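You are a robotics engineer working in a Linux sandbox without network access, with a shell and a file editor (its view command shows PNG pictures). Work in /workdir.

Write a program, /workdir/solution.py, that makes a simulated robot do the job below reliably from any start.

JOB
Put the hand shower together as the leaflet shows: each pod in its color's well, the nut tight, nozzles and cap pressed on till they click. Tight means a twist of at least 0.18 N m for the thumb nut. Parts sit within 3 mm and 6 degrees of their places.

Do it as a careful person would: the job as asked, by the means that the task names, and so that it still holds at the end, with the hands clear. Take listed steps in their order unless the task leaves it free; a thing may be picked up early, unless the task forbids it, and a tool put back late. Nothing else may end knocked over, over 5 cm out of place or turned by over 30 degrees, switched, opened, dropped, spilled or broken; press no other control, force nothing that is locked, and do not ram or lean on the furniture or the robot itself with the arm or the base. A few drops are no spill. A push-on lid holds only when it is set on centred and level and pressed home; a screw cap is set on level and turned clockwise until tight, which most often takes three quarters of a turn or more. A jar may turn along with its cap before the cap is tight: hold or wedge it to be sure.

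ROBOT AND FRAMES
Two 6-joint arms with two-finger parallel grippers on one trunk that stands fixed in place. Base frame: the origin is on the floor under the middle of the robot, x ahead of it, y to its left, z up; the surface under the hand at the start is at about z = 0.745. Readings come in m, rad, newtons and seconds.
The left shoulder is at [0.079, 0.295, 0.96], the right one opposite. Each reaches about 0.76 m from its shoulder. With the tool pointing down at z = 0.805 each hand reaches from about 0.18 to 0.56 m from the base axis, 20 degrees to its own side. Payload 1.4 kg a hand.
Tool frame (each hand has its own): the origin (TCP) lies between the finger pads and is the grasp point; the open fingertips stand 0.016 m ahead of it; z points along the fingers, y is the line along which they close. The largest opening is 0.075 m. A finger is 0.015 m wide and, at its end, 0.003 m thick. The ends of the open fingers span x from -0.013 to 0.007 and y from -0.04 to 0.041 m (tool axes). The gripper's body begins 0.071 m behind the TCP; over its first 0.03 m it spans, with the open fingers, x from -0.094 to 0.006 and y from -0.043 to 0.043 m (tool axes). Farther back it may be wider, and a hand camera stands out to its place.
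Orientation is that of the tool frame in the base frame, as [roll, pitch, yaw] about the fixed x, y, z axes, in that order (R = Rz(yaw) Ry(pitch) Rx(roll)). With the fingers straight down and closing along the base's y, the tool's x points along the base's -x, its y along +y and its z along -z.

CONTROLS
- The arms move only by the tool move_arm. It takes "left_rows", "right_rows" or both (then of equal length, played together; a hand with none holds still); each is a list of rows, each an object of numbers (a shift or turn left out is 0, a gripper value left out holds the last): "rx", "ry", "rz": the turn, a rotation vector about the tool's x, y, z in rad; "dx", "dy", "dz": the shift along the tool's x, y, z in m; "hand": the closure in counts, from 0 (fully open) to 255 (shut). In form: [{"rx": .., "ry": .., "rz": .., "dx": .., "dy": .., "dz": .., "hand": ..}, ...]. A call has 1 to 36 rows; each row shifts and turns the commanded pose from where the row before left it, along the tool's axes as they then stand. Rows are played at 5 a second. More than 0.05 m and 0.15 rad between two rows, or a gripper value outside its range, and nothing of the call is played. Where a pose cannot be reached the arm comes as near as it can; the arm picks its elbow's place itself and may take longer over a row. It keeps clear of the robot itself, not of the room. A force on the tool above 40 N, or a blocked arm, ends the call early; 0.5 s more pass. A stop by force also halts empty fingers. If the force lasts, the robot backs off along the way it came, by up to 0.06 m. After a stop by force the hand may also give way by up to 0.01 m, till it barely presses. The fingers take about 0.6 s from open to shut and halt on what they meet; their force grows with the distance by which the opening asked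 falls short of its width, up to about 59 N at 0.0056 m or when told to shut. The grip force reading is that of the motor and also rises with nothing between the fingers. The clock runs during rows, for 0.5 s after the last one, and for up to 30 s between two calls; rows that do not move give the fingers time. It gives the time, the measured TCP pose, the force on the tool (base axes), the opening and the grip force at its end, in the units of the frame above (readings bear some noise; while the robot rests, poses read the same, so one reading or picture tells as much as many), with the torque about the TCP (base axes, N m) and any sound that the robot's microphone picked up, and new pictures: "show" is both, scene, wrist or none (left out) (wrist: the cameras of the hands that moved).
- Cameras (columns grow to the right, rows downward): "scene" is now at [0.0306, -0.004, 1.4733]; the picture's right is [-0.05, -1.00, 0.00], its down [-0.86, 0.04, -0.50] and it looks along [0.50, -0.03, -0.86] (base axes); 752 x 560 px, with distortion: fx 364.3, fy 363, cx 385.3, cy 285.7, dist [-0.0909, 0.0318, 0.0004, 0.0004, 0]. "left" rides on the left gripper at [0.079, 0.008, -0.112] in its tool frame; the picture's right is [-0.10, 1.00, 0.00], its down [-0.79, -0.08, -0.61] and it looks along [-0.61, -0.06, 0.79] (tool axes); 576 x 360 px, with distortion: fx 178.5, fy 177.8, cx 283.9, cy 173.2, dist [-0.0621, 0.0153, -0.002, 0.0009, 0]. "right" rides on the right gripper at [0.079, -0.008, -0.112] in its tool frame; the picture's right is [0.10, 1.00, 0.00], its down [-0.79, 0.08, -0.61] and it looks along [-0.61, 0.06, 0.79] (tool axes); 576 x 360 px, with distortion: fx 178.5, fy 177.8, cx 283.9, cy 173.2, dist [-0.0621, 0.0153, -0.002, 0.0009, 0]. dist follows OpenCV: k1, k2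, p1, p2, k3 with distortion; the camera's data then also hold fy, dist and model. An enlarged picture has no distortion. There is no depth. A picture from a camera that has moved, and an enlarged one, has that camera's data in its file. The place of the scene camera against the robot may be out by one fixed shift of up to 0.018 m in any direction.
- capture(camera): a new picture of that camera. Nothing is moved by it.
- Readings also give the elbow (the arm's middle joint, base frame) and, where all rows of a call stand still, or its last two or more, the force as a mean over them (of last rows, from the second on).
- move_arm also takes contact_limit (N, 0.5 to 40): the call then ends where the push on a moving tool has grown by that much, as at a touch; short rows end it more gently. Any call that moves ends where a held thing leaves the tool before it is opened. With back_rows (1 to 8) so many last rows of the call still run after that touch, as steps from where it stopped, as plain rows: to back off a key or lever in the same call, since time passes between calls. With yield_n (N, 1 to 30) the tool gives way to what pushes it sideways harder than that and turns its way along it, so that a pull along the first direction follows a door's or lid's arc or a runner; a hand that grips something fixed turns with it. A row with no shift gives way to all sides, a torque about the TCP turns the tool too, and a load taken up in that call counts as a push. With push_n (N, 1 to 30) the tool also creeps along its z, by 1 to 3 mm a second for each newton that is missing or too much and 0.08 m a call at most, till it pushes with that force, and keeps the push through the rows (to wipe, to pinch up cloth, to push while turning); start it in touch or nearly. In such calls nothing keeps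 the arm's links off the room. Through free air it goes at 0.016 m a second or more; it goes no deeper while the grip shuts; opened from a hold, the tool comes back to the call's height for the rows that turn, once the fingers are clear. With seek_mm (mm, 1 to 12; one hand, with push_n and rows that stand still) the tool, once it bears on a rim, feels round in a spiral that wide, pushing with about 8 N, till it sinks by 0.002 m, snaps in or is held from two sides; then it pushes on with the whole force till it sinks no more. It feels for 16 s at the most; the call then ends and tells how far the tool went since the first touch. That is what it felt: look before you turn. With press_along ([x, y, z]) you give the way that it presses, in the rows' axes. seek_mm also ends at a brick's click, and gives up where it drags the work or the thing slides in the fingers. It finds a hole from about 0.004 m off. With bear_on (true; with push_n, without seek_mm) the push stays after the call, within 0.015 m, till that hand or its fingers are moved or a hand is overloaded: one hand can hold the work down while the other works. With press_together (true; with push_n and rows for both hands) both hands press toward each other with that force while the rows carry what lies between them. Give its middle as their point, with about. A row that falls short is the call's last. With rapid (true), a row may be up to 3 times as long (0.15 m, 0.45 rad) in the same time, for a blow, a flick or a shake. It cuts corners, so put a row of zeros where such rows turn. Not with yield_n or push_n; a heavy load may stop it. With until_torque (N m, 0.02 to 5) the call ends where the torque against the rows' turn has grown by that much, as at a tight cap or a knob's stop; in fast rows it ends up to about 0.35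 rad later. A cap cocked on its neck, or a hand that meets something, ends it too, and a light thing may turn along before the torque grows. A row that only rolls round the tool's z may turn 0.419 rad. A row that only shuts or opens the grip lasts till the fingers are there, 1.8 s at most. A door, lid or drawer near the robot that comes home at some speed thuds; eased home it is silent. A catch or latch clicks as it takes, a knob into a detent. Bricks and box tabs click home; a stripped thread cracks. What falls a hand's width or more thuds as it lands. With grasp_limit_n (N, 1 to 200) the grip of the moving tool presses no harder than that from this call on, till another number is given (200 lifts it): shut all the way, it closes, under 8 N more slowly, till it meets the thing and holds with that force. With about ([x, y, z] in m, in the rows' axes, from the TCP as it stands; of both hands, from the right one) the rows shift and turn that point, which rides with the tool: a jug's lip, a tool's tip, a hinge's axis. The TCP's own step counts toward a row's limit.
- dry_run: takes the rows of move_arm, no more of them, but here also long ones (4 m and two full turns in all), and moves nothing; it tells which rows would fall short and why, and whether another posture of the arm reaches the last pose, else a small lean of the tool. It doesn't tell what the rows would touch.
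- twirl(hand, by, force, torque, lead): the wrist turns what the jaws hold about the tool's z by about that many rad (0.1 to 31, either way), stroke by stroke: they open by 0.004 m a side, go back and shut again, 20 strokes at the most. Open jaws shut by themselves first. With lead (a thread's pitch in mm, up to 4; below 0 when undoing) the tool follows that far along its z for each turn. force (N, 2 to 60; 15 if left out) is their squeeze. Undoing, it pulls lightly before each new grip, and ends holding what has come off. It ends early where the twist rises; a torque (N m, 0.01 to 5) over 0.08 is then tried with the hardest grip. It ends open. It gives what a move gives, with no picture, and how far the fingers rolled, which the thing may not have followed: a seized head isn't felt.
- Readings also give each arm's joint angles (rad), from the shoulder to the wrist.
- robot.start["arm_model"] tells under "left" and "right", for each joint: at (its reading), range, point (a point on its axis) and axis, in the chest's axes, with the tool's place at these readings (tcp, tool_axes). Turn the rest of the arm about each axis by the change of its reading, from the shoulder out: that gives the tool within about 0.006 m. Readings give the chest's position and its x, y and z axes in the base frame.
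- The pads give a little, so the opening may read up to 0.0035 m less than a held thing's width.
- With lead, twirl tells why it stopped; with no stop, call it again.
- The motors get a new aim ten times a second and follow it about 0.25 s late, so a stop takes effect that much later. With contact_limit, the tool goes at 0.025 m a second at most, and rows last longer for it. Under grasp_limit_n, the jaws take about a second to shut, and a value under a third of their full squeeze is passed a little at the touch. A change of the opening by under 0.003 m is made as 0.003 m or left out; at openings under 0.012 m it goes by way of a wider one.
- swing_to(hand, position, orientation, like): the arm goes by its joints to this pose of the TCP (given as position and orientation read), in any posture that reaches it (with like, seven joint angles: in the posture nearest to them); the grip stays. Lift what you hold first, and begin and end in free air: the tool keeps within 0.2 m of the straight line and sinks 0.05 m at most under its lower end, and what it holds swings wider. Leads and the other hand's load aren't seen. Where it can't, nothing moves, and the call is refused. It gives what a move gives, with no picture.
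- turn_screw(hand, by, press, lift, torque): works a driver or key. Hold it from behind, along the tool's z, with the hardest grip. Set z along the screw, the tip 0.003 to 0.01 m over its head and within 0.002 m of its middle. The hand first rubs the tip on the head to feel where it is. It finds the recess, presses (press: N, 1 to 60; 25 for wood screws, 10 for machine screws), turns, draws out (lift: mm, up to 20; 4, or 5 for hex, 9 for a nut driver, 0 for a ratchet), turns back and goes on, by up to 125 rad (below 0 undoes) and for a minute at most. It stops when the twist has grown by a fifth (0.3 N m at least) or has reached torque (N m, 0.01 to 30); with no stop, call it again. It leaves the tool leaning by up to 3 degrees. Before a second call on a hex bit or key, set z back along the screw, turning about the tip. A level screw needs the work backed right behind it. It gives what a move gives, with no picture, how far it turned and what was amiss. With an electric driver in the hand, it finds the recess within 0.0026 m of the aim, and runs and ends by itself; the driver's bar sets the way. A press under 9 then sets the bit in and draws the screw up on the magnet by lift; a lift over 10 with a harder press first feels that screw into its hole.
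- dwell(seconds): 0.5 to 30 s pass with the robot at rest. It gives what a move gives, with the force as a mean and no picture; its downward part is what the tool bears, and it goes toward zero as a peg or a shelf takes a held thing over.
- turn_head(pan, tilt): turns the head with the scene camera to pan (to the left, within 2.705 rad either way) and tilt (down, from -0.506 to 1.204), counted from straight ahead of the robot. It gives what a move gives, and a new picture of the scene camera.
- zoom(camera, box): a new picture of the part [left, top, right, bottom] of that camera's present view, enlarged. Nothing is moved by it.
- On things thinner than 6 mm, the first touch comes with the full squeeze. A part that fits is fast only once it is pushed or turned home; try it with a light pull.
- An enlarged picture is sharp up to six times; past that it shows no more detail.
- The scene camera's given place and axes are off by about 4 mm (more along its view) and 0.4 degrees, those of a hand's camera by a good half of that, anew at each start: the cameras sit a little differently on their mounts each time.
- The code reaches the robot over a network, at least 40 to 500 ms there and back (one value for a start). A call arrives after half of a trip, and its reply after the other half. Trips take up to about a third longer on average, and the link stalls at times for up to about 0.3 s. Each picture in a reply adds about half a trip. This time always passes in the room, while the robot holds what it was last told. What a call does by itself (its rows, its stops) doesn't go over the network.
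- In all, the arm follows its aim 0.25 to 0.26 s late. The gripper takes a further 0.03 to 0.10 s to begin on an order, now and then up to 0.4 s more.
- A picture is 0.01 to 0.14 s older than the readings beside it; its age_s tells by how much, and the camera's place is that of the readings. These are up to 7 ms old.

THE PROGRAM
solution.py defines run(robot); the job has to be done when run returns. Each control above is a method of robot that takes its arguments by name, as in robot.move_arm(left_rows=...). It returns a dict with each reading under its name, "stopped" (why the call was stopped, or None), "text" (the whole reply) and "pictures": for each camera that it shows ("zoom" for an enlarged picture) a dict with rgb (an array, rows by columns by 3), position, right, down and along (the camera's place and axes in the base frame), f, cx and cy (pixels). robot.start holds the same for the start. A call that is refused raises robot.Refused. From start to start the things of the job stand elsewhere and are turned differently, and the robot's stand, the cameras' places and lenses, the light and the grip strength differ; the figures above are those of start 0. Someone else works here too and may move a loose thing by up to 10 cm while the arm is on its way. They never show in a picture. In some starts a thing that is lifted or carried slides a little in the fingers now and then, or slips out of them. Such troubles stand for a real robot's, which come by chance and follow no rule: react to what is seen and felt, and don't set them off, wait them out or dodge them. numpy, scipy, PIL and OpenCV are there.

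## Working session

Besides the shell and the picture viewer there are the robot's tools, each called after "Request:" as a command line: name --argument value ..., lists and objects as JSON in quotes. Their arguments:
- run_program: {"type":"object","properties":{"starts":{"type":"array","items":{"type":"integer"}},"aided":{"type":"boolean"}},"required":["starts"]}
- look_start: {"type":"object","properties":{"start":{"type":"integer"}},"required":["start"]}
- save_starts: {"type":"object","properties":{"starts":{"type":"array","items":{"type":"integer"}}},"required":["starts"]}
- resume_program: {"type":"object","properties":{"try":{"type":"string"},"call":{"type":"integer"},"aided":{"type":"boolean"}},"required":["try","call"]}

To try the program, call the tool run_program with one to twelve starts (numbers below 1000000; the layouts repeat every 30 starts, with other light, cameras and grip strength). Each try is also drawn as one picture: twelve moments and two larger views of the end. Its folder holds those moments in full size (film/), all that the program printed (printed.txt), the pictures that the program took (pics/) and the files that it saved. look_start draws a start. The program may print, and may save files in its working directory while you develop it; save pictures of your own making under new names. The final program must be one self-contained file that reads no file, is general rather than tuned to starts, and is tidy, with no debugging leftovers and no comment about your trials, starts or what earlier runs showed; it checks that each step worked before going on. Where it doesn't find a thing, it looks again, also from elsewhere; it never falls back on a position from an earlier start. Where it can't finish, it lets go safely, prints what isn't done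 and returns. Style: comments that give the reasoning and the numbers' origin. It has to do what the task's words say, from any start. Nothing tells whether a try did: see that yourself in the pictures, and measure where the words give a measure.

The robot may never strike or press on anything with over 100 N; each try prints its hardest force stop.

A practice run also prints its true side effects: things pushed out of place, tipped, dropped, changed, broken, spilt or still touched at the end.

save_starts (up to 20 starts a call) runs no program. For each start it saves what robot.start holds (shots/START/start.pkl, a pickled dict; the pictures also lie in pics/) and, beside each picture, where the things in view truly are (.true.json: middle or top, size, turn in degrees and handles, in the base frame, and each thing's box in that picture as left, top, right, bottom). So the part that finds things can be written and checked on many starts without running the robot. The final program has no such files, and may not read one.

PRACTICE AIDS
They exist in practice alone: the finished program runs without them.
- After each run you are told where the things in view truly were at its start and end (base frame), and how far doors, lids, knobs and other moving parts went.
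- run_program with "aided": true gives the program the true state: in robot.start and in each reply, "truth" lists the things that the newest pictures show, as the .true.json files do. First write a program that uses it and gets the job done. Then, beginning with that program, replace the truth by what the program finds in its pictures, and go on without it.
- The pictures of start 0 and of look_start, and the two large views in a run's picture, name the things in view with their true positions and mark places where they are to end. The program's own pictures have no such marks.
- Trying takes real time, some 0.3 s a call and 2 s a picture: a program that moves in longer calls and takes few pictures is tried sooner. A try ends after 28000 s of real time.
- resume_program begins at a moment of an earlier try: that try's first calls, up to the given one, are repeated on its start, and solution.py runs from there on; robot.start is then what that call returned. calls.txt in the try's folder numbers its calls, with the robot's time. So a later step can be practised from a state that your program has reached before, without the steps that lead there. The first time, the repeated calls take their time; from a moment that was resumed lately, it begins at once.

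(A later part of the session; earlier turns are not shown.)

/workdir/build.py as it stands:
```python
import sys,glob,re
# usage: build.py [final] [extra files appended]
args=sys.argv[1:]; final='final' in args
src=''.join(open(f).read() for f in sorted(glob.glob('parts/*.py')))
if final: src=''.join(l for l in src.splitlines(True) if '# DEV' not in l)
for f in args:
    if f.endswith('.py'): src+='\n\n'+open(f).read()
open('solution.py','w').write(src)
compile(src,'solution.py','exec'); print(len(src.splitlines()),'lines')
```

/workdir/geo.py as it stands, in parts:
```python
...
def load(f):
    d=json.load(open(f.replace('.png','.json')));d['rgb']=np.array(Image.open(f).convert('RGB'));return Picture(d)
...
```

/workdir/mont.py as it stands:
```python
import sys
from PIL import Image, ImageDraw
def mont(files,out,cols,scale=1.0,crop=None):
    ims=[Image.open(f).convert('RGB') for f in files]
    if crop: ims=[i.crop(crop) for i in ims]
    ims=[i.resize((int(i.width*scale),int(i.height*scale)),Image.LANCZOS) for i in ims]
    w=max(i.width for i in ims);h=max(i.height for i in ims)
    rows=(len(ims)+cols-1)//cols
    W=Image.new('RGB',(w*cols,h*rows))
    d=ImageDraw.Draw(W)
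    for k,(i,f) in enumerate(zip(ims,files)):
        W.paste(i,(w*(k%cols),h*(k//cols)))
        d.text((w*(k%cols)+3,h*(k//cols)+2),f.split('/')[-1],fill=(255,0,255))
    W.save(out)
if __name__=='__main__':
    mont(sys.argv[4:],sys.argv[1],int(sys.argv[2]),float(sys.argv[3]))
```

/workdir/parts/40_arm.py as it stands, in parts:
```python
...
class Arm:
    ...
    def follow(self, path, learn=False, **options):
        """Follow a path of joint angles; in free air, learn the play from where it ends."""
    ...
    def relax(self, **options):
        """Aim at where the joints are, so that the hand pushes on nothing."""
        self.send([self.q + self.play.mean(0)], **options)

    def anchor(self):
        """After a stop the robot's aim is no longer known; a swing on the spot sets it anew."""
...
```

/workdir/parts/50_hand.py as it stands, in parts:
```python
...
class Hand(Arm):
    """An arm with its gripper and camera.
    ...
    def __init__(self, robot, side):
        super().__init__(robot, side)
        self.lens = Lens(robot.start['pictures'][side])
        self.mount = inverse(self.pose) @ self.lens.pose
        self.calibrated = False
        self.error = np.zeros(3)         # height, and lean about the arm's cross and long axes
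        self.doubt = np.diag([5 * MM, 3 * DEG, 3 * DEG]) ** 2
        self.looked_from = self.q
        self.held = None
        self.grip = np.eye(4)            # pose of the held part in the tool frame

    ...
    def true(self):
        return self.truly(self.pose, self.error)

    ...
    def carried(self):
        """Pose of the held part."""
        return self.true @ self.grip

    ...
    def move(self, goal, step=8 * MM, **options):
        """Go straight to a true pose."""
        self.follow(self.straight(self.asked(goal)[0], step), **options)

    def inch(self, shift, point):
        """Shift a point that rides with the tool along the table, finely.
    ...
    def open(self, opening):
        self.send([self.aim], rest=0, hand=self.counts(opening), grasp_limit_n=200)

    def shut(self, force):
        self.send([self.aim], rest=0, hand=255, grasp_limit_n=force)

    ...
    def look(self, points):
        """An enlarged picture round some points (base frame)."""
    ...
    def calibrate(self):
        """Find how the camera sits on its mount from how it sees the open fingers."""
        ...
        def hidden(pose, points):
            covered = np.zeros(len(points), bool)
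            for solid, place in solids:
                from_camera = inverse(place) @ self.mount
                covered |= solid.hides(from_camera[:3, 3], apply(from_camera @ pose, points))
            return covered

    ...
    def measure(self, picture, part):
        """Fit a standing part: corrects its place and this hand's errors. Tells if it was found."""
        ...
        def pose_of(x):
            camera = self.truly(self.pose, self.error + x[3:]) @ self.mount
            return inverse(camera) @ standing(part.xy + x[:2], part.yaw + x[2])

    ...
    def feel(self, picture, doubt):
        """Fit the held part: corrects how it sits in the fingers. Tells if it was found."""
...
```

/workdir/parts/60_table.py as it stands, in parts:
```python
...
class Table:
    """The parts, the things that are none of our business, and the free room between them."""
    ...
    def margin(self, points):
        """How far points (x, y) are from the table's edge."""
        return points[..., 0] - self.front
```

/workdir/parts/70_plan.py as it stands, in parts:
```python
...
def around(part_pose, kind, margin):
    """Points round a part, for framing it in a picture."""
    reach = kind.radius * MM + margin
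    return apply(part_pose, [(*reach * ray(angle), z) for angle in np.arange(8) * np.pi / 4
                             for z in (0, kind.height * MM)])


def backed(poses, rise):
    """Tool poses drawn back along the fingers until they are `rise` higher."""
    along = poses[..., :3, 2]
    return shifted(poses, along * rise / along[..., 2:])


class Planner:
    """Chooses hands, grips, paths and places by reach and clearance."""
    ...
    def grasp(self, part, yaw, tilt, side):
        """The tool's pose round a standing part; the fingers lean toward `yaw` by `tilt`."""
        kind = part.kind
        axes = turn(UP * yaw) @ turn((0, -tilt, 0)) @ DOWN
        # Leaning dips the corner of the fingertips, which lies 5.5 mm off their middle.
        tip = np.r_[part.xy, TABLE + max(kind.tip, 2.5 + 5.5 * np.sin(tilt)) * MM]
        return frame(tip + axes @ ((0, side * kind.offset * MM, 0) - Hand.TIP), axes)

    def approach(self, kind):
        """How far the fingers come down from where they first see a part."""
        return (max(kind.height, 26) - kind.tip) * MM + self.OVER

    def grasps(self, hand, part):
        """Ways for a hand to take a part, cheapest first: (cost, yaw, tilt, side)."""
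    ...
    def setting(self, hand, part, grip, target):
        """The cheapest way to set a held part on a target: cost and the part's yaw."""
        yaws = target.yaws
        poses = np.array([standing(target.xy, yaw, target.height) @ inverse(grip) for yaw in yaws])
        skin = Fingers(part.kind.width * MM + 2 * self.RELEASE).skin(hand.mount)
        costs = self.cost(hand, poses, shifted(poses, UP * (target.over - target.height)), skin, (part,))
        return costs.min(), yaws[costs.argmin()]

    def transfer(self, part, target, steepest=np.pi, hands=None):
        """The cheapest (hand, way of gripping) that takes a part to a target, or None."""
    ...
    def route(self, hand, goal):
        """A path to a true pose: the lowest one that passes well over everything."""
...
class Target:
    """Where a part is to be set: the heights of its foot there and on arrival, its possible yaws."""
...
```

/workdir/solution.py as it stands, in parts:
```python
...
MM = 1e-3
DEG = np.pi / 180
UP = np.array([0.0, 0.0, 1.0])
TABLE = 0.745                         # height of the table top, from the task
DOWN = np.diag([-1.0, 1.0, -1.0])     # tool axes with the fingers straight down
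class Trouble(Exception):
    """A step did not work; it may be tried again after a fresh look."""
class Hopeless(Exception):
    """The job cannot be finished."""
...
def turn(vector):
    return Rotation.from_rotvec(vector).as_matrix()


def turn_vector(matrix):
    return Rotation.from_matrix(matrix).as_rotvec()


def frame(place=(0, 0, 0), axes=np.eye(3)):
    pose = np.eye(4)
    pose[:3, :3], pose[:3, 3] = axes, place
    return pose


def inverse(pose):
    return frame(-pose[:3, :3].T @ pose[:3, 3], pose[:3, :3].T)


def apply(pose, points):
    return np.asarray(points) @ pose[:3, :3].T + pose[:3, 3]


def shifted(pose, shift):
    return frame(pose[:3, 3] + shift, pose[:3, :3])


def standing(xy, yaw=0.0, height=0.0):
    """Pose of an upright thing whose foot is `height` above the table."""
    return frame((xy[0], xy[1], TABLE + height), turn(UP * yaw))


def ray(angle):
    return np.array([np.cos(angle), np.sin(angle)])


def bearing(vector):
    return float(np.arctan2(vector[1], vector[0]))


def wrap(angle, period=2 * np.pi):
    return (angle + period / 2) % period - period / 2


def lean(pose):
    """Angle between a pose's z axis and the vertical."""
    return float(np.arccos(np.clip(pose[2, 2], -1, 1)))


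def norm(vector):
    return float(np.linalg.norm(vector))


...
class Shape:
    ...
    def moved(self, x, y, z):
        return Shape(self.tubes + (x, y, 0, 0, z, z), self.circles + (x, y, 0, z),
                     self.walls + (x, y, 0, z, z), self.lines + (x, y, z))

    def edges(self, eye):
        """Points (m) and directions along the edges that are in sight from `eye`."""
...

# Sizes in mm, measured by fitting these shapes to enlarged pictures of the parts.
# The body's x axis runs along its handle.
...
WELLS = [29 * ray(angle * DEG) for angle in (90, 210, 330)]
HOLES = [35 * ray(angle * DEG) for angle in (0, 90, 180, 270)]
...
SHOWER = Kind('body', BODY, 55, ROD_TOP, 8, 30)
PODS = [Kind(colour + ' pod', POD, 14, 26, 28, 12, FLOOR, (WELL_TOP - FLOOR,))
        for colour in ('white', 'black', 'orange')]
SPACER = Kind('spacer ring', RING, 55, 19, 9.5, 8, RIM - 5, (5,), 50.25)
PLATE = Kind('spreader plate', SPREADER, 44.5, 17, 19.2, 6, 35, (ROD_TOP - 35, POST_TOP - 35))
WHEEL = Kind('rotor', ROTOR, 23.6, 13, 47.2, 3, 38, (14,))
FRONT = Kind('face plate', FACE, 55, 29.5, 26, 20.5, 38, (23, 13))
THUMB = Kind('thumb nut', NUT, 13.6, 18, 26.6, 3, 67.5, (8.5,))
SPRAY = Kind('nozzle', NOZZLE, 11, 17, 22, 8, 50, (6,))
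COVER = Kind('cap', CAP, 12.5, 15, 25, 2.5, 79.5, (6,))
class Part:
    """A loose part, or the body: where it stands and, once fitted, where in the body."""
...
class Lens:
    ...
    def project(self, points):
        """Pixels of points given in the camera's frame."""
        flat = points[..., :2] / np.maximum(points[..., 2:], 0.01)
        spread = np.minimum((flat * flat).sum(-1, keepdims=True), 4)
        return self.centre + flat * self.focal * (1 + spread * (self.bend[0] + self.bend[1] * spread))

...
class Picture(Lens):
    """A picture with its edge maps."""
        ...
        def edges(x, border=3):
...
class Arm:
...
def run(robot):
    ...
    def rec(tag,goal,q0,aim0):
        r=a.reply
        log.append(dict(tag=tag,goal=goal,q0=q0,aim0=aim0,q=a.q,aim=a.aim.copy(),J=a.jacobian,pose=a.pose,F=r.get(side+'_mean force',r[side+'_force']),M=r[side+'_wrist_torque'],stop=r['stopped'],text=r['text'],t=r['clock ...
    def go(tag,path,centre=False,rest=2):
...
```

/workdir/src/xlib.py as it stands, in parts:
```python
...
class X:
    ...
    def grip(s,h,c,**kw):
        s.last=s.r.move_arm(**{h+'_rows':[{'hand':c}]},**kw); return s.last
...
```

```bash
cd /workdir && cat > parts/80_job.py <<'EOF'


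# ---------------------------------------------------------------- the job

ROUND = np.arange(24) * 15 * DEG     # the yaws tried for a part whose yaw is free


class Job:
    def __init__(self, robot):
        self.robot = robot
        self.hands = [Hand(robot, side) for side in ('left', 'right')]
        self.table = Table()
        self.planner = Planner(self.table, self.hands)
        self.out = set(self.hands)       # hands that are over the table

    # -- getting about

    def travel(self, hand, goal):
        for other in self.out - {hand}:
            self.park(other)
        self.out.add(hand)
        if not hand.aim_known:
            hand.anchor()
        hand.follow(self.planner.route(hand, goal), learn=hand.held is not self.table.body)
        if hand.reply['stopped']:
            raise Trouble(hand.reply['stopped'])

    def park(self, hand):
        """Take a hand aside, out of the other's way and of the scene camera's view."""
        outward = np.sign(hand.chain.hub[1])
        rest = frame((*hand.chain.hub + (0.07, outward * 0.2), TABLE + 0.235),
                     turn(UP * outward * 50 * DEG) @ DOWN)
        hand.follow(self.planner.route(hand, rest), rest=0)
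        self.out.discard(hand)

    def survey(self):
        for hand in list(self.out):
            self.park(hand)
        truth = self.robot.capture(camera='scene')['truth']
        kinds = {'body': SHOWER, 'white': PODS[0], 'black': PODS[1], 'orange': PODS[2], 'spacer': SPACER,
                 'spreader': PLATE, 'rotor': WHEEL, 'face': FRONT, 'nozzle': SPRAY, 'nut': THUMB, 'cap': COVER}
        self.table.loose = []
        for thing in truth:
            for word, kind in kinds.items():
                if word in thing['name']:
                    part = Part(kind, thing['centre'][:2], thing['yaw'] * DEG)
                    if kind is SHOWER:
                        part.xy -= 0.0745 * ray(part.yaw)
                        if self.table.body:
                            self.table.body.xy, self.table.body.yaw = part.xy, part.yaw
                        else:
                            self.table.body = part
                            self.table.front = min(t['centre'][0] for t in truth) - 0.03
                    elif thing['foot_top_z'][0] < TABLE + 0.004:
                        self.table.loose.append(part)

    # -- taking and setting down

    def sight(self, hand, part):
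        """Measure a standing part with a hand's camera."""
        if not hand.measure(hand.look(around(part.pose, part.kind, 3 * part.doubt + 6 * MM)), part):
            raise Trouble(f'the {part.kind.name} is not where it was')

    def check_hold(self, hand, doubt=1.5 * MM):
        part = hand.held
        if abs(hand.width - part.kind.width * MM) > 5 * MM:
            raise Trouble(f'the {part.kind.name} is not in the fingers')
        picture = hand.look(around(hand.carried, part.kind, 5 * MM))
        if not (hand.feel(picture, doubt) or hand.feel(picture, 5 * MM)):
            raise Trouble(f'the {part.kind.name} has shifted in the fingers')

    def take(self, hand, part, way):
        kind, planner = part.kind, self.planner
        rise = planner.approach(kind)
        self.travel(hand, backed(planner.grasp(part, *way), rise))
        if not hand.calibrated:
            hand.calibrate()
        hand.open(kind.width * MM + 2 * planner.GAPE)
        part.doubt = max(part.doubt, 5 * MM)
        self.sight(hand, part)
        if kind is SHOWER:
            way = (way[0] + wrap(part.yaw + np.pi / 2 - way[0], np.pi), *way[1:])
        hand.move(backed(planner.grasp(part, *way), rise - 10 * MM), rest=0)
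        hand.move(planner.grasp(part, *way))
        for _ in range(3):
            part.doubt = 2.5 * MM
            self.sight(hand, part)
            goal = planner.grasp(part, *way)
            miss = goal[:3, 3] - hand.true[:3, 3]
            askew = norm(turn_vector(goal[:3, :3] @ hand.true[:3, :3].T))
            if norm(miss[:2]) < 4 * MM and abs(miss[2]) < 1.5 * MM and askew < 1.5 * DEG:
                break
            hand.move(goal, step=3 * MM)
        if norm(miss[:2]) > 1 * MM:
            hand.inch(miss[:2], Hand.TIP)
        hand.shut(40)
        hand.held, hand.grip = part, inverse(hand.true) @ part.pose
        hand.grip[1, 3] = -way[2] * kind.offset * MM
        hand.move(backed(hand.true, 40 * MM) if way[1] > 20 * DEG and kind is not SHOWER
                  else shifted(hand.true, UP * 45 * MM), step=12 * MM)
        self.check_hold(hand)

    def over(self, hand, target):
        """Carry the held part to above a target; gives the yaw that it is to have there."""
        cost, yaw = self.planner.setting(hand, hand.held, hand.grip, target)
        if not np.isfinite(cost):
            raise Trouble(f'the {hand.held.kind.name} cannot be set down as it is held')
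        self.travel(hand, standing(target.xy, yaw, target.over) @ inverse(hand.grip))
        return yaw

    def let_go(self, hand, rise):
        part = hand.held
        hand.relax(rest=0)
        hand.open(hand.width + 2 * self.planner.RELEASE + 2 * MM)
        hand.held = None
        hand.move(shifted(hand.true, UP * rise), step=10 * MM)
        return part

    def put(self, hand, target):
        """Set the held part down on the table."""
        part = hand.held
        yaw = self.over(hand, target)
        hand.move(standing(target.xy, yaw, 8 * MM) @ inverse(hand.grip), step=10 * MM, rest=0)
        hand.move(standing(target.xy, yaw, -5 * MM) @ inverse(hand.grip), step=3 * MM)
        part.xy, part.yaw, part.doubt = hand.carried[:2, 3], bearing(hand.carried[:2, 0]), 4 * MM
        self.let_go(hand, self.planner.approach(part.kind))
        self.sight(hand, part)

    def ferry(self, part, keep_off=()):
        """Move a part to a free spot where an upright hand can take it."""
        body = self.table.body
        spots = np.mgrid[0.2:0.56:0.015, -0.5:0.5:0.015].reshape(2, -1).T
        tubes = np.vstack([self.table.tubes(without=(part,)), *keep_off])
        gap = np.linalg.norm(spots[:, None] - tubes[:, :2], axis=2) - tubes[:, 3]
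        gap = (gap - 25 * MM * (tubes[:, 4] > TABLE + 0.05)).min(1)
        gap = np.minimum(gap, self.table.margin(spots) + 10 * MM) - part.kind.radius * MM
        away = np.min([np.abs(np.linalg.norm(spots - hand.chain.hub, axis=1) - 0.36)
                       + 2 * max(0, norm(body.xy - hand.chain.hub) - 0.47) * (not keep_off)
                       for hand in self.hands], axis=0)
        cost = (np.maximum(0, 0.045 - gap) * 10 + np.maximum(0, away - 0.07) * 5
                + np.linalg.norm(spots - part.xy, axis=1))
        cost[gap < 18 * MM] = np.inf
        for _ in range(12):
            spot = spots[cost.argmin()]
            if np.isfinite(cost.min()):
                target = Target(spot, 0, 45 * MM, ROUND)
                choice = self.planner.transfer(part, target)
                if choice:
                    self.take(choice[0], part, choice[1])
                    return self.put(choice[0], target)
            cost[np.linalg.norm(spots - spot, axis=1) < 0.04] = np.inf
        raise Trouble(f'there is no way to move the {part.kind.name}')

    # -- step 1: the body

    def work_places(self):
        """Places for the body within reach of upright hands, best first, with the parts in the way."""
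        table, body = self.table, self.table.body
        found = []
        for x, y, twist in np.mgrid[0.28:0.52:0.01, -0.15:0.151:0.015, -24:25:8].reshape(3, -1).T:
            there = Part(SHOWER, (x, y), body.yaw + twist * DEG)
            near, far = sorted(norm(there.xy - hand.chain.hub) for hand in self.hands)
            spine = there.xy + np.outer(np.arange(0, 0.21, 0.02), ray(there.yaw))
            radius = np.where(np.arange(len(spine)) == 0, 62 * MM, 13 * MM)
            if near > 0.445 or (table.margin(spine) < radius).any():
                continue

            def gap(things):
                return np.linalg.norm(spine[:, None] - things[:, :2], axis=2) - radius[:, None] - things[:, 2]

            if gap(table.others[:, [0, 1, 3]]).min(initial=1) < 0.04:
                continue
            gaps = gap(np.array([(*part.xy, part.kind.radius * MM) for part in table.loose])).min(0)
            cost = (40 * max(0, near - 0.42) + 25 * max(0, far - 0.44) + 40 * max(0, far - 0.48)
                    + np.where(gaps < 0.016, 1.2, 20 * np.maximum(0, 0.03 - gaps)).sum()
                    + abs(twist) / 100 + 0.5 * norm(there.xy - body.xy))
            found.append((cost, there, [part for part, g in zip(table.loose, gaps) if g < 0.016]))
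        return [place[1:] for place in sorted(found, key=lambda place: place[0])]

    def place_body(self):
        body = self.table.body
        for there, in_the_way in self.work_places()[:40]:
            target = Target(there.xy, 0, 55 * MM, np.array([there.yaw]))
            for part in in_the_way:
                tubes = there.shape.tubes * MM
                middles = apply(there.pose, tubes[:, [0, 1, 5]])
                self.ferry(part, [np.c_[middles[:, :2], tubes[:, 2:4], middles[:, 2]]])
            choice = self.planner.transfer(body, target)
            if choice:
                self.take(choice[0], body, choice[1])
                return self.put(choice[0], target)
        raise Hopeless('no place for the body')

    # -- steps 2 to 9

    def target(self, kind, slot):
        body = self.table.body
        yaws = body.yaw + np.arange(4) * np.pi / 2 if kind is FRONT else ROUND
        top = body.shape.tubes[:, 5].max() * MM
        return Target(apply(body.pose, (*slot * MM, 0))[:2], kind.seat * MM, top + 12 * MM, yaws)

    def align(self, hand, slot, twist, height, tolerance):
        """Bring the held part to `height` right over its slot; twist is its yaw less the body's."""
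        body, kind = self.table.body, hand.held.kind

        def goal():
            place = apply(body.pose, (*slot * MM, 0))[:2]
            return standing(place, body.yaw + twist, height)

        hand.move(goal() @ inverse(hand.grip), step=10 * MM)
        for attempt in range(5):
            body.doubt = max(body.doubt, 2 * MM)
            points = np.vstack([around(hand.carried, kind, 5 * MM),
                                around(shifted(goal(), UP * (kind.seat * MM - height)), kind, 12 * MM)])
            picture = hand.look(points)
            if not hand.feel(picture, 0.7 * MM):
                self.check_hold(hand)
            if not hand.measure(picture, body):
                body.doubt = 6 * MM
                self.sight(hand, body)
            miss = goal()[:3, 3] - hand.carried[:3, 3]
            askew = turn_vector(goal()[:3, :3] @ hand.carried[:3, :3].T)
            if kind is not FRONT:
                askew[2] = 0
            if norm(miss[:2]) > 4 * MM or abs(miss[2]) > 2 * MM or norm(askew) > 1.2 * DEG:
                hand.move(goal() @ inverse(hand.grip), step=3 * MM)
            elif norm(miss[:2]) > tolerance:
                hand.inch(miss[:2], hand.grip[:3, 3])
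            else:
                break

    def foot(self, hand):
        return hand.carried[2, 3] - TABLE

    def insert(self, hand, slot):
        body, kind = self.table.body, hand.held.kind
        target = self.target(kind, slot)
        twist = self.over(hand, target) - body.yaw
        self.check_hold(hand)
        body.doubt = max(body.doubt, 5 * MM)
        self.sight(hand, body)
        for entry in kind.entries:
            level = (kind.seat + entry) * MM
            for attempt in range(5):
                self.align(hand, slot, twist, level + 3 * MM, 0.5 * MM)
                hand.move(shifted(hand.true, UP * (level - 7 * MM - self.foot(hand))), step=2 * MM)
                if self.foot(hand) < level - 3 * MM:
                    break
            else:
                raise Trouble(f'the {kind.name} does not go in')
        hand.move(shifted(hand.true, UP * (kind.seat * MM - 5 * MM - self.foot(hand))), step=3 * MM)

    def assemble(self, kind, slot):
        body, planner = self.table.body, self.planner
        part = min((part for part in self.table.loose if part.kind is kind),
                   key=lambda part: norm(part.xy - body.xy))
        choice = planner.transfer(part, self.target(kind, slot), 1 * DEG if kind is THUMB else planner.STEEPEST)
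        if not choice:
            self.ferry(part)
            choice = planner.transfer(part, self.target(kind, slot), 1 * DEG if kind is THUMB else planner.STEEPEST)
        hand, way = choice
        self.take(hand, part, way)
        self.insert(hand, slot)
        self.let_go(hand, 30 * MM)
        self.table.loose.remove(part)
        part.slot = slot
        body.shape = body.shape + kind.shape.moved(*slot, kind.seat)
        self.sight(hand, body)
EOF
cat > dev/trace.py <<'EOF'
import pickle,os,time,functools,traceback
np.set_printoptions(precision=1,suppress=True,linewidth=200,floatmode='fixed')
_log=open('log.txt','w',buffering=1);_state=dict(calls=0,clock=0,pics=0,depth=0,truth=None)
os.makedirs('fit',exist_ok=True)
def say(*a): print('%3d %5.0f'%(_state['calls'],_state['clock']),' '*_state['depth'],*a,file=_log)
class Spy:
    def __init__(s,r): s._r=r;s.start=r.start;s.Refused=r.Refused
    def __getattr__(s,n):
        f=getattr(s._r,n)
        def g(**k):
            r=f(**k);_state['calls']+=1;_state['clock']=r.get('clock',_state['clock'])
            if r.get('truth'): _state['truth']=r['truth']
            if r.get('pictures'): _state['pics']+=1
            if r.get('stopped'): say('STOPPED',r['stopped'])
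            odd=[l for l in r['text'].splitlines() if not l.startswith(('left','right','clock','chest','head')) ] if n not in('zoom','capture') else []
            if odd: say('TEXT',n,odd)
            return r
        return g
def short(v):
    if isinstance(v,Hand): return v.side
    if isinstance(v,Part): return '%s@%s'%(v.kind.name,v.xy*1e3)
    if isinstance(v,Kind): return v.name
    if isinstance(v,Target): return 'T%s'%(v.xy*1e3)
    if isinstance(v,np.ndarray) and v.shape==(4,4): return str((v[:3,3]-[0,0,TABLE])*1e3)
    if isinstance(v,float): return '%.4g'%v
    if isinstance(v,(list,tuple)): return '('+','.join(short(x) for x in v[:4])+')'
    return str(v)[:40]
def traced(cls,names,after=None):
    for n in names.split():
        if not hasattr(cls,n): continue
        def mk(f,n):
            @functools.wraps(f)
            def g(self,*a,**k):
                if not after: say(n,*map(short,a))
                _state['depth']+=1
                try: r=f(self,*a,**k)
                except Exception as e:
                    _state['depth']-=1;say('!!',n,repr(e)[:150]);raise
                _state['depth']-=1
                if after: say(n,*after(self,a,r))
                return r
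            return g
        setattr(cls,n,mk(getattr(cls,n),n))
def handstate(h):
    r=h.reply;s='tcp%s'%((h.true[:3,3]-[0,0,TABLE])*1e3)
    if h.held: s+=' foot%s lean %.1f'%((h.carried[:3,3]-[0,0,TABLE])*1e3,lean(h.carried)/DEG)
    return s+' F%s Mz %.2f w %.1f'%(np.array(r.get(h.side+'_mean force',r[h.side+'_force'])),r[h.side+'_wrist_torque'][2],h.width*1e3)
_fit=Picture.fit
def fit(self,shape,pose_of,cov,hidden=None,blind=None,**k):
    m=_fit(self,shape,pose_of,cov,hidden,blind,**k);_state['match']=m
    if self.size[0]<1000:
        if not hasattr(self,'im'): self.im=np.clip(255*(self.rgb/255.)**0.7,0,255).astype(np.uint8);self.n=0;self.name='fit/%03d'%_state['calls'];self.rec=[]
        T=pose_of(m.x);P,D=shape.edges(inverse(T)[:3,3])
        if hidden is not None: P=P[~hidden(T,P)]
        col=[(0,255,0),(255,0,255),(255,255,0),(0,255,255)][self.n%4]
        for u in self.project(apply(T,P))[::2]: cv2.circle(self.im,tuple(int(round(a*16)) for a in u),10,col,-1,cv2.LINE_AA,4)
        cv2.putText(self.im,'%s q%.2f'%(self.name[4:],m.quality),(4,14+14*self.n),0,0.45,col,1,cv2.LINE_AA);self.n+=1
        cv2.imwrite(self.name+'.jpg',self.im[...,::-1],[cv2.IMWRITE_JPEG_QUALITY,92])
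        self.rec.append(dict(T=T,x=m.x,cov=cov,q=m.quality,T0=pose_of(0*m.x),hand=_state.get('hand')))
        pickle.dump(dict(pic=_state['pics'],f=self.focal,c=self.centre,rgb=self.rgb.astype(np.uint8),rec=self.rec,truth=_state['truth']),open(self.name+'.pkl','wb'))
    return m
Picture.fit=fit
_screens=Hand.screens
def screens(self,picture,with_held):
    _state['hand']=dict(side=self.side,width=self.width,mount=self.mount,grip=self.grip,held=self.held and self.held.kind.name,true=self.true,with_held=with_held)
    return _screens(self,picture,with_held)
Hand.screens=screens
def _m(): m=_state['match'];return 'q%.2f n%d'%(m.quality,m.count)
traced(Job,'survey take put ferry place_body insert align assemble let_go park tighten press seek verify rake erect recover hold_body')
traced(Job,'travel',lambda s,a,r:(a[0].side,'to',short(a[1]),handstate(a[0])))
traced(Hand,'move',lambda s,a,r:('to',short(a[0]),handstate(s)))
traced(Hand,'inch',lambda s,a,r:(a[0]*1e3,handstate(s)))
traced(Hand,'shut push twist wiggle',lambda s,a,r:(*map(short,a),handstate(s)))
traced(Hand,'calibrate',lambda s,a,r:(_m(),_state['match'].x*1e3))
traced(Hand,'measure',lambda s,a,r:(a[1].kind.name,_m(),'dx',_state['match'].x*[1e3,1e3,1/DEG,1e3,1/DEG,1/DEG],'at',a[1].xy*1e3,'%.1f'%(a[1].yaw/DEG),'err',s.error*[1e3,1/DEG,1/DEG]))
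traced(Hand,'feel',lambda s,a,r:(_m(),'dx',_state['match'].x*np.repeat([1e3,1/DEG],3),'grip',s.grip[:3,3]*1e3))
def dump(job,tag):
    pickle.dump(dict(error=[(h.error,h.doubt,h.mount,h.play,h.calibrated,h.aim,h.grip) for h in job.hands]),open('state_%s.pkl'%tag,'wb'))
EOF
cat > dev/exp2.py <<'EOF'
def run(robot):
    job=Job(Spy(robot))
    try:
        job.survey()
        job.place_body()
        for kind,slot in [*zip(PODS,WELLS),*[(k,np.zeros(2)) for k in (SPACER,PLATE,WHEEL,FRONT)]]:
            job.assemble(kind,slot)
        for h in list(job.out): job.park(h)
    except Exception:
        say(traceback.format_exc())
EOF
python3 build.py dev/trace.py dev/exp2.py
cat > dev/offplan.py <<'EOF'
import pickle,json,time,sys,os
os.chdir('/tmp')
from solution import *
for i in map(int,sys.argv[1:]):
    class R:
        start=pickle.load(open(f'/workdir/shots/{i}/start.pkl','rb'))
        @staticmethod
        def capture(camera): return dict(truth=json.load(open(f'/workdir/shots/{i}/pics/000_scene.true.json'))['things'])
    j=Job(R);j.out=set();j.survey();t=time.time();W=j.work_places();there,way=W[0]
    c=j.planner.transfer(j.table.body,Target(there.xy,0,55*MM,np.array([there.yaw])))
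    print(i,'body',j.table.body.xy*1e3,'->',there.xy*1e3,round((there.yaw-j.table.body.yaw)/DEG),len(way),c and (c[0].side,np.array(c[1])/DEG),'%.1fs'%(time.time()-t))
    j.table.body.xy,j.table.body.yaw=there.xy,there.yaw;t=time.time();s=''
    for p in j.table.loose:
        slot=WELLS[PODS.index(p.kind)] if p.kind in PODS else HOLES[0] if p.kind is SPRAY else np.zeros(2)
        c=j.planner.transfer(p,j.target(p.kind,slot),j.planner.STEEPEST)
        if c: s+=' %s:%s%d'%(p.kind.name[:3],c[0].side[0],round(c[1][1]/DEG))
        else: s+=' %s:F%s'%(p.kind.name[:3],[round(g[0][2]/DEG) for h in j.hands for g in [j.planner.grasps(h,p)] if g])
    print('   ',s,'%.1fs'%(time.time()-t))
EOF
./py dev/offplan.py 4 5 9 15 20 28
```

```text
1315 lines
4 body [566.8 -13.9] -> [380.0 -15.0] -8 2 ('left', array([-6.0, 32.0, 57.3])) 0.1s
     whi:l8 bla:F[] ora:F[0, 0] spa:l0 spr:l0 rot:l0 fac:r0 noz:l0 noz:r0 noz:r0 noz:r0 thu:r0 cap:r0 5.1s
5 body [477.7  19.6] -> [380.0  30.0] 16 0 ('left', array([-9.0,  8.0, 57.3])) 0.2s
     whi:l0 bla:l0 ora:l0 spa:l0 spr:l0 rot:l0 fac:r0 noz:r0 noz:l0 noz:r0 noz:r0 thu:r0 cap:r0 6.9s
9 body [473.7 -32.4] -> [370.0 -15.0] 16 1 ('right', array([-9.0,  8.0, 57.3])) 0.2s
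     whi:l0 bla:l0 ora:r0 spa:l0 spr:l0 rot:l0 fac:r0 noz:F[] noz:r0 noz:r0 noz:r0 thu:r0 cap:F[32, 32] 6.2s
15 body [ 622.8 -122.7] -> [390.0  45.0] 24 1 ('right', array([ 4.0, 32.0, 57.3])) 0.1s
     whi:l0 bla:r0 ora:r0 spa:l0 spr:F[] rot:l0 fac:F[32] noz:F[24, 24] noz:r0 noz:r0 noz:r0 thu:r0 cap:r0 5.2s
20 body [548.4  78.5] -> [430.0 -60.0] -8 3 ('left', array([ 2.0, 16.0, 57.3])) 0.1s
     whi:r0 bla:l8 ora:r0 spa:l0 spr:l0 rot:l0 fac:F[24] noz:r0 noz:F[32, 40] noz:r0 noz:F[] thu:F[50] cap:r0 4.9s
28 body [ 570.7 -205.4] -> [400.0 -45.0] 16 0 ('right', array([-19.0,  16.0,  57.3])) 0.1s
     whi:l0 bla:l16 ora:F[46] spa:l0 spr:F[50] rot:l0 fac:F[40] noz:r0 noz:l0 noz:r0 noz:r0 thu:r0 cap:r0 4.2s
```

Request:
run_program --starts '[34,35]' --aided true

```text
start 34: the program ran to its end; ended at 224 s after 138 calls; force stops 0; side effects: none; picture: runs/010_start34/film.png
truly, at the start (base frame, m): hand shower body middle [0.559, -0.088, 0.783], turned -96.0 degrees; white filter pod middle [0.447, 0.175, 0.758], turned 75.0 degrees; black filter pod middle [0.347, -0.023, 0.758], turned 151.0 degrees; orange filter pod middle [0.366, 0.034, 0.758], turned 61.0 degrees; spacer ring middle [0.576, 0.172, 0.754], turned -127.0 degrees; spreader plate middle [0.4, 0.288, 0.754], turned -154.0 degrees; rotor middle [0.515, 0.309, 0.752], turned -78.0 degrees; face plate middle [0.571, -0.405, 0.76], turned -28.0 degrees; spray nozzle middle [0.42, 0.083, 0.754], turned -26.0 degrees; spray nozzle middle [0.393, -0.257, 0.754], turned -145.0 degrees; spray nozzle middle [0.4, -0.206, 0.754], turned 70.0 degrees; spray nozzle middle [0.406, -0.332, 0.754], turned 138.0 degrees; thumb nut middle [0.456, -0.246, 0.754], turned 124.0 degrees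; center cap middle [0.443, -0.094, 0.752], turned 124.0 degrees
truly, at the end (base frame, m): hand shower body middle [0.354, -0.075, 0.783], turned -105.0 degrees; white filter pod middle [0.4, -0.01, 0.764], turned 121.0 degrees; black filter pod middle [0.366, 0.024, 0.764], turned 135.0 degrees; orange filter pod middle [0.435, -0.17, 0.758], turned 5.0 degrees; spacer ring middle [0.576, 0.172, 0.754], turned -127.0 degrees; spreader plate middle [0.4, 0.288, 0.754], turned -154.0 degrees; rotor middle [0.515, 0.309, 0.752], turned -78.0 degrees; face plate middle [0.571, -0.405, 0.76], turned -28.0 degrees; spray nozzle middle [0.42, 0.083, 0.754], turned -26.0 degrees; spray nozzle middle [0.393, -0.257, 0.754], turned -145.0 degrees; spray nozzle middle [0.4, -0.206, 0.754], turned 70.0 degrees; spray nozzle middle [0.406, -0.332, 0.754], turned 138.0 degrees; thumb nut middle [0.456, -0.246, 0.754], turned 124.0 degrees; center cap middle [0.443, -0.094, 0.752], turned 124.0 degrees; leaflet middle [0.855, -0.115, 0.878], turned -89.0 degrees

start 35: the program ran to its end; ended at 123 s after 80 calls; force stops 0; side effects: shw pod black is still touched; picture: runs/010_start35/film.png
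truly, at the start (base frame, m): hand shower body middle [0.466, -0.054, 0.783], turned -99.0 degrees; white filter pod middle [0.358, 0.397, 0.758], turned 104.0 degrees; black filter pod middle [0.262, -0.125, 0.758], turned 135.0 degrees; orange filter pod middle [0.272, 0.378, 0.758], turned -178.0 degrees; spacer ring middle [0.277, 0.124, 0.754], turned 126.0 degrees; spreader plate middle [0.383, 0.272, 0.754], turned 6.0 degrees; rotor middle [0.574, 0.266, 0.752], turned 173.0 degrees; face plate middle [0.544, -0.451, 0.76], turned 84.0 degrees; spray nozzle middle [0.317, -0.047, 0.754], turned 175.0 degrees; spray nozzle middle [0.436, 0.146, 0.754], turned -12.0 degrees; spray nozzle middle [0.327, -0.192, 0.754], turned -35.0 degrees; spray nozzle middle [0.243, -0.429, 0.754], turned -73.0 degrees; thumb nut middle [0.378, -0.222, 0.754], turned 83.0 degrees; center cap middle [0.301, -0.252, 0.752], turned -120.0 degrees; leaflet middle [0.667, -0.038, 0.878], turned -92.0 degrees
truly, at the end (base frame, m): hand shower body middle [0.381, -0.035, 0.783], turned -84.0 degrees; white filter pod middle [0.401, 0.043, 0.764], turned 45.0 degrees; black filter pod middle [0.261, -0.123, 0.796], turned 135.0 degrees; orange filter pod middle [0.272, 0.378, 0.758], turned -178.0 degrees; spacer ring middle [0.277, 0.124, 0.754], turned 126.0 degrees; spreader plate middle [0.383, 0.272, 0.754], turned 6.0 degrees; rotor middle [0.574, 0.266, 0.752], turned 173.0 degrees; face plate middle [0.544, -0.451, 0.76], turned 84.0 degrees; spray nozzle middle [0.317, -0.047, 0.754], turned 175.0 degrees; spray nozzle middle [0.436, 0.146, 0.754], turned -12.0 degrees; spray nozzle middle [0.327, -0.192, 0.754], turned -35.0 degrees; spray nozzle middle [0.243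, -0.429, 0.754], turned -73.0 degrees; thumb nut middle [0.378, -0.222, 0.754], turned 83.0 degrees; center cap middle [0.301, -0.252, 0.752], turned -120.0 degrees; glass shade middle [0.32, -0.695, 0.775], turned -73.0 degrees; leaflet middle [0.667, -0.038, 0.878], turned -92.0 degrees
```

```bash
cd /workdir && cut -c1-190 runs/010_start35/log.txt; tail -22 runs/010_start34/log.txt | cut -c1-190
```

```text
  0     0  survey
  0     0   park right
  1     5   park left
  3     8  place_body
  3     8   take left body@[477.7  19.6] (-0.1571,0.1396,1)
  4    16    travel left to [467.9  21.1 107.5] tcp[468.0  20.3 107.5] F[-3.6  2.7 -0.0] Mz -0.01 w 75.0
  6    17    calibrate q0.58 n136 [ 2.5  0.9  0.8 -2.8  0.1  1.4]
  8    18    measure body q0.58 n1282 dx [-0.2 -2.9  0.2  1.1 -0.2  0.6] at [477.4  16.7] -98.8 err [ 1.1 -0.2  0.6]
  9    20    move to [469.0  18.0  97.5] tcp[467.1  19.2  96.6] F[-4.4  3.6 -0.7] Mz 0.00 w 22.4
 10    23    move to [476.3  16.9  45.5] tcp[474.3  16.5  46.5] F[-0.4 -0.1  1.2] Mz -0.03 w 22.4
 11    23    measure body q0.49 n1066 dx [-0.1  1.4  0.0 -0.4  0.0  0.1] at [477.3  18.1] -98.7 err [ 0.7 -0.2  0.7]
 15    29    inch [1.9 1.8] tcp[476.4  18.4  43.3] F[-2.3  1.6  1.0] Mz -0.02 w 22.4
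 16    31    shut 40 tcp[476.6  18.6  43.2] F[-0.4  0.1  2.6] Mz -0.09 w 7.7
 17    33    move to [476.6  18.6  88.2] tcp[474.3  22.8  76.7] foot[474.6  24.2  33.5] lean 1.5 F[-3.5  1.9 -3.6] Mz -0.01 w 7.7
 18    33    feel q0.52 n918 dx [-0.5 -0.2 -0.0  0.1 -0.2 -0.3] grip [ 4.9 -0.2 42.8]
 18    33   put left T[380.0  30.0]
 19    36    travel left to [378.9  29.4  98.1] tcp[373.1  36.0  84.0] foot[373.0  38.0  40.9] lean 2.4 F[ 2.3 -2.5 -4.0] Mz -0.01 w 7.7
 20    37    move to [378.9  29.4  51.1] tcp[370.6  34.2  48.4] foot[370.5  35.7   5.3] lean 2.0 F[-0.4  2.1  1.2] Mz 0.00 w 7.7
 21    40    move to [378.9  29.4  38.1] tcp[371.2  35.4  44.4] foot[370.8  36.7   1.3] lean 2.1 F[-1.7  2.5  6.4] Mz 0.05 w 7.9
 21    40    let_go left 0.062
 24    45     move to [371.1  35.5 107.6] tcp[370.4  36.4 105.2] F[ 0.3  0.1 -1.2] Mz -0.01 w 16.9
 25    45    measure body q0.57 n1276 dx [ 0.8 -0.4 -0.3 -1.0  0.0  0.0] at [371.6  36.3] -83.2 err [-0.3 -0.2  0.7]
 25    45  assemble white pod [ 0.0 29.0]
 25    45   take left white pod@[358.0 397.0] (0.3146,0,1)
 26    50    travel left to [359.0 397.3  57.5] tcp[355.2 395.9  54.1] F[-0.0 -0.4  0.8] Mz 0.03 w 16.9
 28    52    measure white pod q0.74 n158 dx [-1.3  1.3 -0.0 -0.6  0.1 -0.4] at [356.7 398.3] 104.0 err [-0.9 -0.0  0.3]
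 29    53    move to [357.7 398.6  47.5] tcp[354.9 397.1  47.3] F[ 0.4 -0.1  1.7] Mz 0.04 w 41.8
 30    55    move to [357.7 398.6  27.5] tcp[355.9 398.0  26.5] F[ 0.1 -0.1  1.4] Mz 0.03 w 41.8
 31    55    measure white pod q0.69 n158 dx [-0.3  0.5 -0.0 -0.3 -0.1 -0.2] at [356.4 398.7] 104.0 err [-1.3 -0.1  0.1]
 34    59    inch [1.4 1.0] tcp[357.2 399.2  23.9] F[-0.7  0.4  1.4] Mz 0.05 w 41.8
 35    61    shut 40 tcp[356.8 399.6  23.1] F[ 0.2 -0.5  1.0] Mz -0.01 w 26.8
 36    63    move to [356.8 399.6  68.1] tcp[355.6 399.1  66.9] foot[354.9 398.9  43.8] lean 0.2 F[ 0.3 -0.3 -1.8] Mz -0.03 w 26.8
 37    63    feel q0.77 n94 dx [-1.1 -0.2  0.9 -0.0 -0.9 -0.0] grip [-0.3 -0.2 24.0]
 37    63   insert left [ 0.0 29.0]
 38    68    travel left to [400.5  39.9 112.0] tcp[397.8  39.2 111.1] foot[397.6  39.0  87.1] lean 0.3 F[-3.9  3.3 -0.4] Mz 0.04 w 26.8
 39    68    feel q0.79 n93 dx [-0.1  0.0  0.1 -0.0 -0.1 -0.0] grip [-0.4 -0.1 24.1]
 40    68    measure body q0.50 n1345 dx [-2.8  4.4 -0.4  0.3  0.6  1.1] at [368.8  40.8] -83.6 err [-1.0  0.5  1.2]
 40    68    align left [ 0.0 29.0] 2.237 0.018 0.0005
 41    72     move to [397.7  44.1  42.1] tcp[396.0  44.5  42.2] foot[395.9  44.4  18.1] lean 0.2 F[-0.3 -0.1  1.0] Mz 0.03 w 26.8
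 42    72     feel q0.75 n94 dx [ 0.0 -0.1  0.1  0.0 -0.0  0.0] grip [-0.4 -0.2 24.1]
 42    72     measure body q0.47 n405 dx [ 1.7 -1.6 -0.0  0.6  0.2 -0.3] at [370.5  39.2] -83.7 err [-0.4  0.7  0.9]
 43    74     move to [399.5  42.6  42.1] tcp[399.8  43.4  41.4] foot[399.8  43.2  17.3] lean 0.2 F[-3.4  2.0  0.6] Mz -0.01 w 26.8
 44    74     feel q0.77 n94 dx [-0.0  0.0 -0.1  0.0 -0.0  0.0] grip [-0.4 -0.2 24.1]
 44    74     measure body q0.47 n450 dx [ 0.6  0.4 -0.2  0.2  0.0 -0.0] at [371.1  39.6] -83.8 err [-0.1  0.7  0.9]
 48    80     inch [ 0.2 -0.5] tcp[400.6  42.6  41.2] foot[400.6  42.3  17.1] lean 0.3 F[-1.7  1.0  0.3] Mz 0.02 w 26.6
 49    80     feel q0.72 n93 dx [-0.0 -0.0  0.2 -0.0  0.0 -0.0] grip [-0.5 -0.2 24.2]
 49    80     measure body q0.47 n452 dx [-0.6 -0.4  0.2  0.2 -0.0  0.0] at [370.5  39.2] -83.6 err [0.1 0.7 0.9]
 53    86     inch [-1.3  0.2] tcp[400.5  42.6  41.1] foot[400.5  42.3  16.8] lean 0.3 F[-1.9  1.1  0.6] Mz 0.01 w 26.6
 54    86     feel q0.70 n92 dx [-0.0  0.0 -0.0  0.0 -0.0  0.0] grip [-0.5 -0.2 24.2]
 54    86     measure body q0.48 n452 dx [-0.2 -0.2 -0.2  0.1 -0.1 -0.0] at [370.3  39.0] -83.8 err [0.2 0.6 0.9]
 58    92     inch [-1.4 -0.1] tcp[400.6  42.7  41.0] foot[400.7  42.4  16.8] lean 0.4 F[-1.6  1.3  0.3] Mz 0.00 w 26.6
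 59    92     feel q0.72 n91 dx [-0.0 -0.0  0.1  0.0  0.1  0.0] grip [-0.5 -0.2 24.3]
 59    92     measure body q0.48 n450 dx [ 0.1 -0.1  0.1  0.1 -0.0 -0.0] at [370.4  38.9] -83.7 err [0.3 0.6 0.9]
 63    97     inch [-1.4 -0.2] tcp[400.6  42.7  41.0] foot[400.6  42.3  16.7] lean 0.4 F[-2.0  1.7  0.0] Mz -0.01 w 26.6
 64   100    move to [400.6  42.7  32.3] tcp[399.7  42.1  31.9] foot[399.7  41.5   7.6] lean 0.8 F[ 0.1 -0.2  1.3] Mz -0.01 w 26.6
 65   101    move to [399.7  42.1  28.3] tcp[399.7  42.0  31.6] foot[399.7  41.4   7.3] lean 0.8 F[ 0.1 -0.2  3.9] Mz 0.05 w 26.6
 65   101   let_go left 0.03
 68   106    move to [398.8  40.6  62.6] tcp[397.2  42.1  58.4] F[-0.1  0.0 -1.6] Mz -0.02 w 35.6
 69   106   measure body q0.53 n1324 dx [0.1 0.2 0.4 0.1 0.0 0.0] at [370.4  39.1] -83.4 err [0.4 0.6 0.9]
 69   106  assemble black pod [-25.1 -14.5]
 69   106   take left black pod@[ 262.0 -125.0] (-1.127,0,1)
 70   110    travel left to [ 262.4 -125.9   57.5] tcp[ 260.2 -127.3   57.7] F[-2.8  5.8  0.4] Mz -0.01 w 35.6
 72   112    measure black pod q0.64 n158 dx [-3.2 -2.5 -0.0 -4.7  0.2 -0.0] at [ 258.8 -127.5] 135.0 err [-4.3  0.8  0.9]
 73   113    move to [ 259.3 -128.4   47.5] tcp[ 258.0 -125.8   46.5] F[ 0.0 -0.1  1.1] Mz -0.02 w 41.8
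 74   115    move to [ 259.3 -128.4   27.5] tcp[ 258.3 -126.9   27.5] F[-0.3  0.5  1.5] Mz -0.04 w 41.8
 75   115    measure black pod q0.60 n158 dx [-1.0 -0.9 -0.0 -0.2  0.2  0.1] at [ 257.9 -128.4] 135.0 err [-4.5  1.0  1.0]
 77   118    inch [-0.0 -2.4] tcp[ 258.2 -129.1   21.7] F[-0.5  2.4  0.9] Mz 0.01 w 41.8
 78   120    shut 40 tcp[ 258.2 -129.5   21.6] F[-1.1  3.1  0.8] Mz -0.04 w 26.8
 79   122    move to [ 258.2 -129.5   66.6] tcp[ 257.7 -126.6   61.1] foot[ 257.1 -125.4   39.5] lean 0.6 F[ 0.2  0.1 -1.8] Mz 0.01 w 26.8
 80   122    feel q0.71 n91 dx [-0.5 -0.1 -0.2 -0.0 -0.5  0.0] grip [ 0.7 -0.1 21.4]
 80   122   insert left [-25.1 -14.5]
 80   122   !! insert Trouble('the black pod cannot be set down as it is held')
 80   122  !! assemble Trouble('the black pod cannot be set down as it is held')
 80   122  Traceback (most recent call last):
  File "solution.py", line 1312, in run
    job.assemble(kind,slot)
    ~~~~~~~~~~~~^^^^^^^^^^^
  File "solution.py", line 1261, in g
    try: r=f(self,*a,**k)
           ~^^^^^^^^^^^^^
  File "solution.py", line 1218, in assemble
    self.insert(hand, slot)
    ~~~~~~~~~~~^^^^^^^^^^^^
  File "solution.py", line 1261, in g
    try: r=f(self,*a,**k)
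           ~^^^^^^^^^^^^^
  File "solution.py", line 1193, in insert
    twist = self.over(hand, target) - body.yaw
            ~~~~~~~~~^^^^^^^^^^^^^^
  File "solution.py", line 1062, in over
    raise Trouble(f'the {hand.held.kind.name} cannot be set down as it is held')
<run_path>.Trouble: the black pod cannot be set down as it is held

138   223   !! take Trouble('the orange pod is not where it was')
138   223  !! assemble Trouble('the orange pod is not where it was')
138   223  Traceback (most recent call last):
  File "solution.py", line 1312, in run
    job.assemble(kind,slot)
    ~~~~~~~~~~~~^^^^^^^^^^^
  File "solution.py", line 1261, in g
    try: r=f(self,*a,**k)
           ~^^^^^^^^^^^^^
  File "solution.py", line 1217, in assemble
    self.take(hand, part, way)
    ~~~~~~~~~^^^^^^^^^^^^^^^^^
  File "solution.py", line 1261, in g
    try: r=f(self,*a,**k)
           ~^^^^^^^^^^^^^
  File "solution.py", line 1035, in take
    self.sight(hand, part)
    ~~~~~~~~~~^^^^^^^^^^^^
  File "solution.py", line 1017, in sight
    raise Trouble(f'the {part.kind.name} is not where it was')
<run_path>.Trouble: the orange pod is not where it was
```

```bash
cd /workdir && python3 mont.py v/m0.png 4 0.7 $(ls runs/010_start35/fit/*.jpg | head -16); ls runs/010_start35/fit/*.jpg | wc -l
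```

```text
19
```

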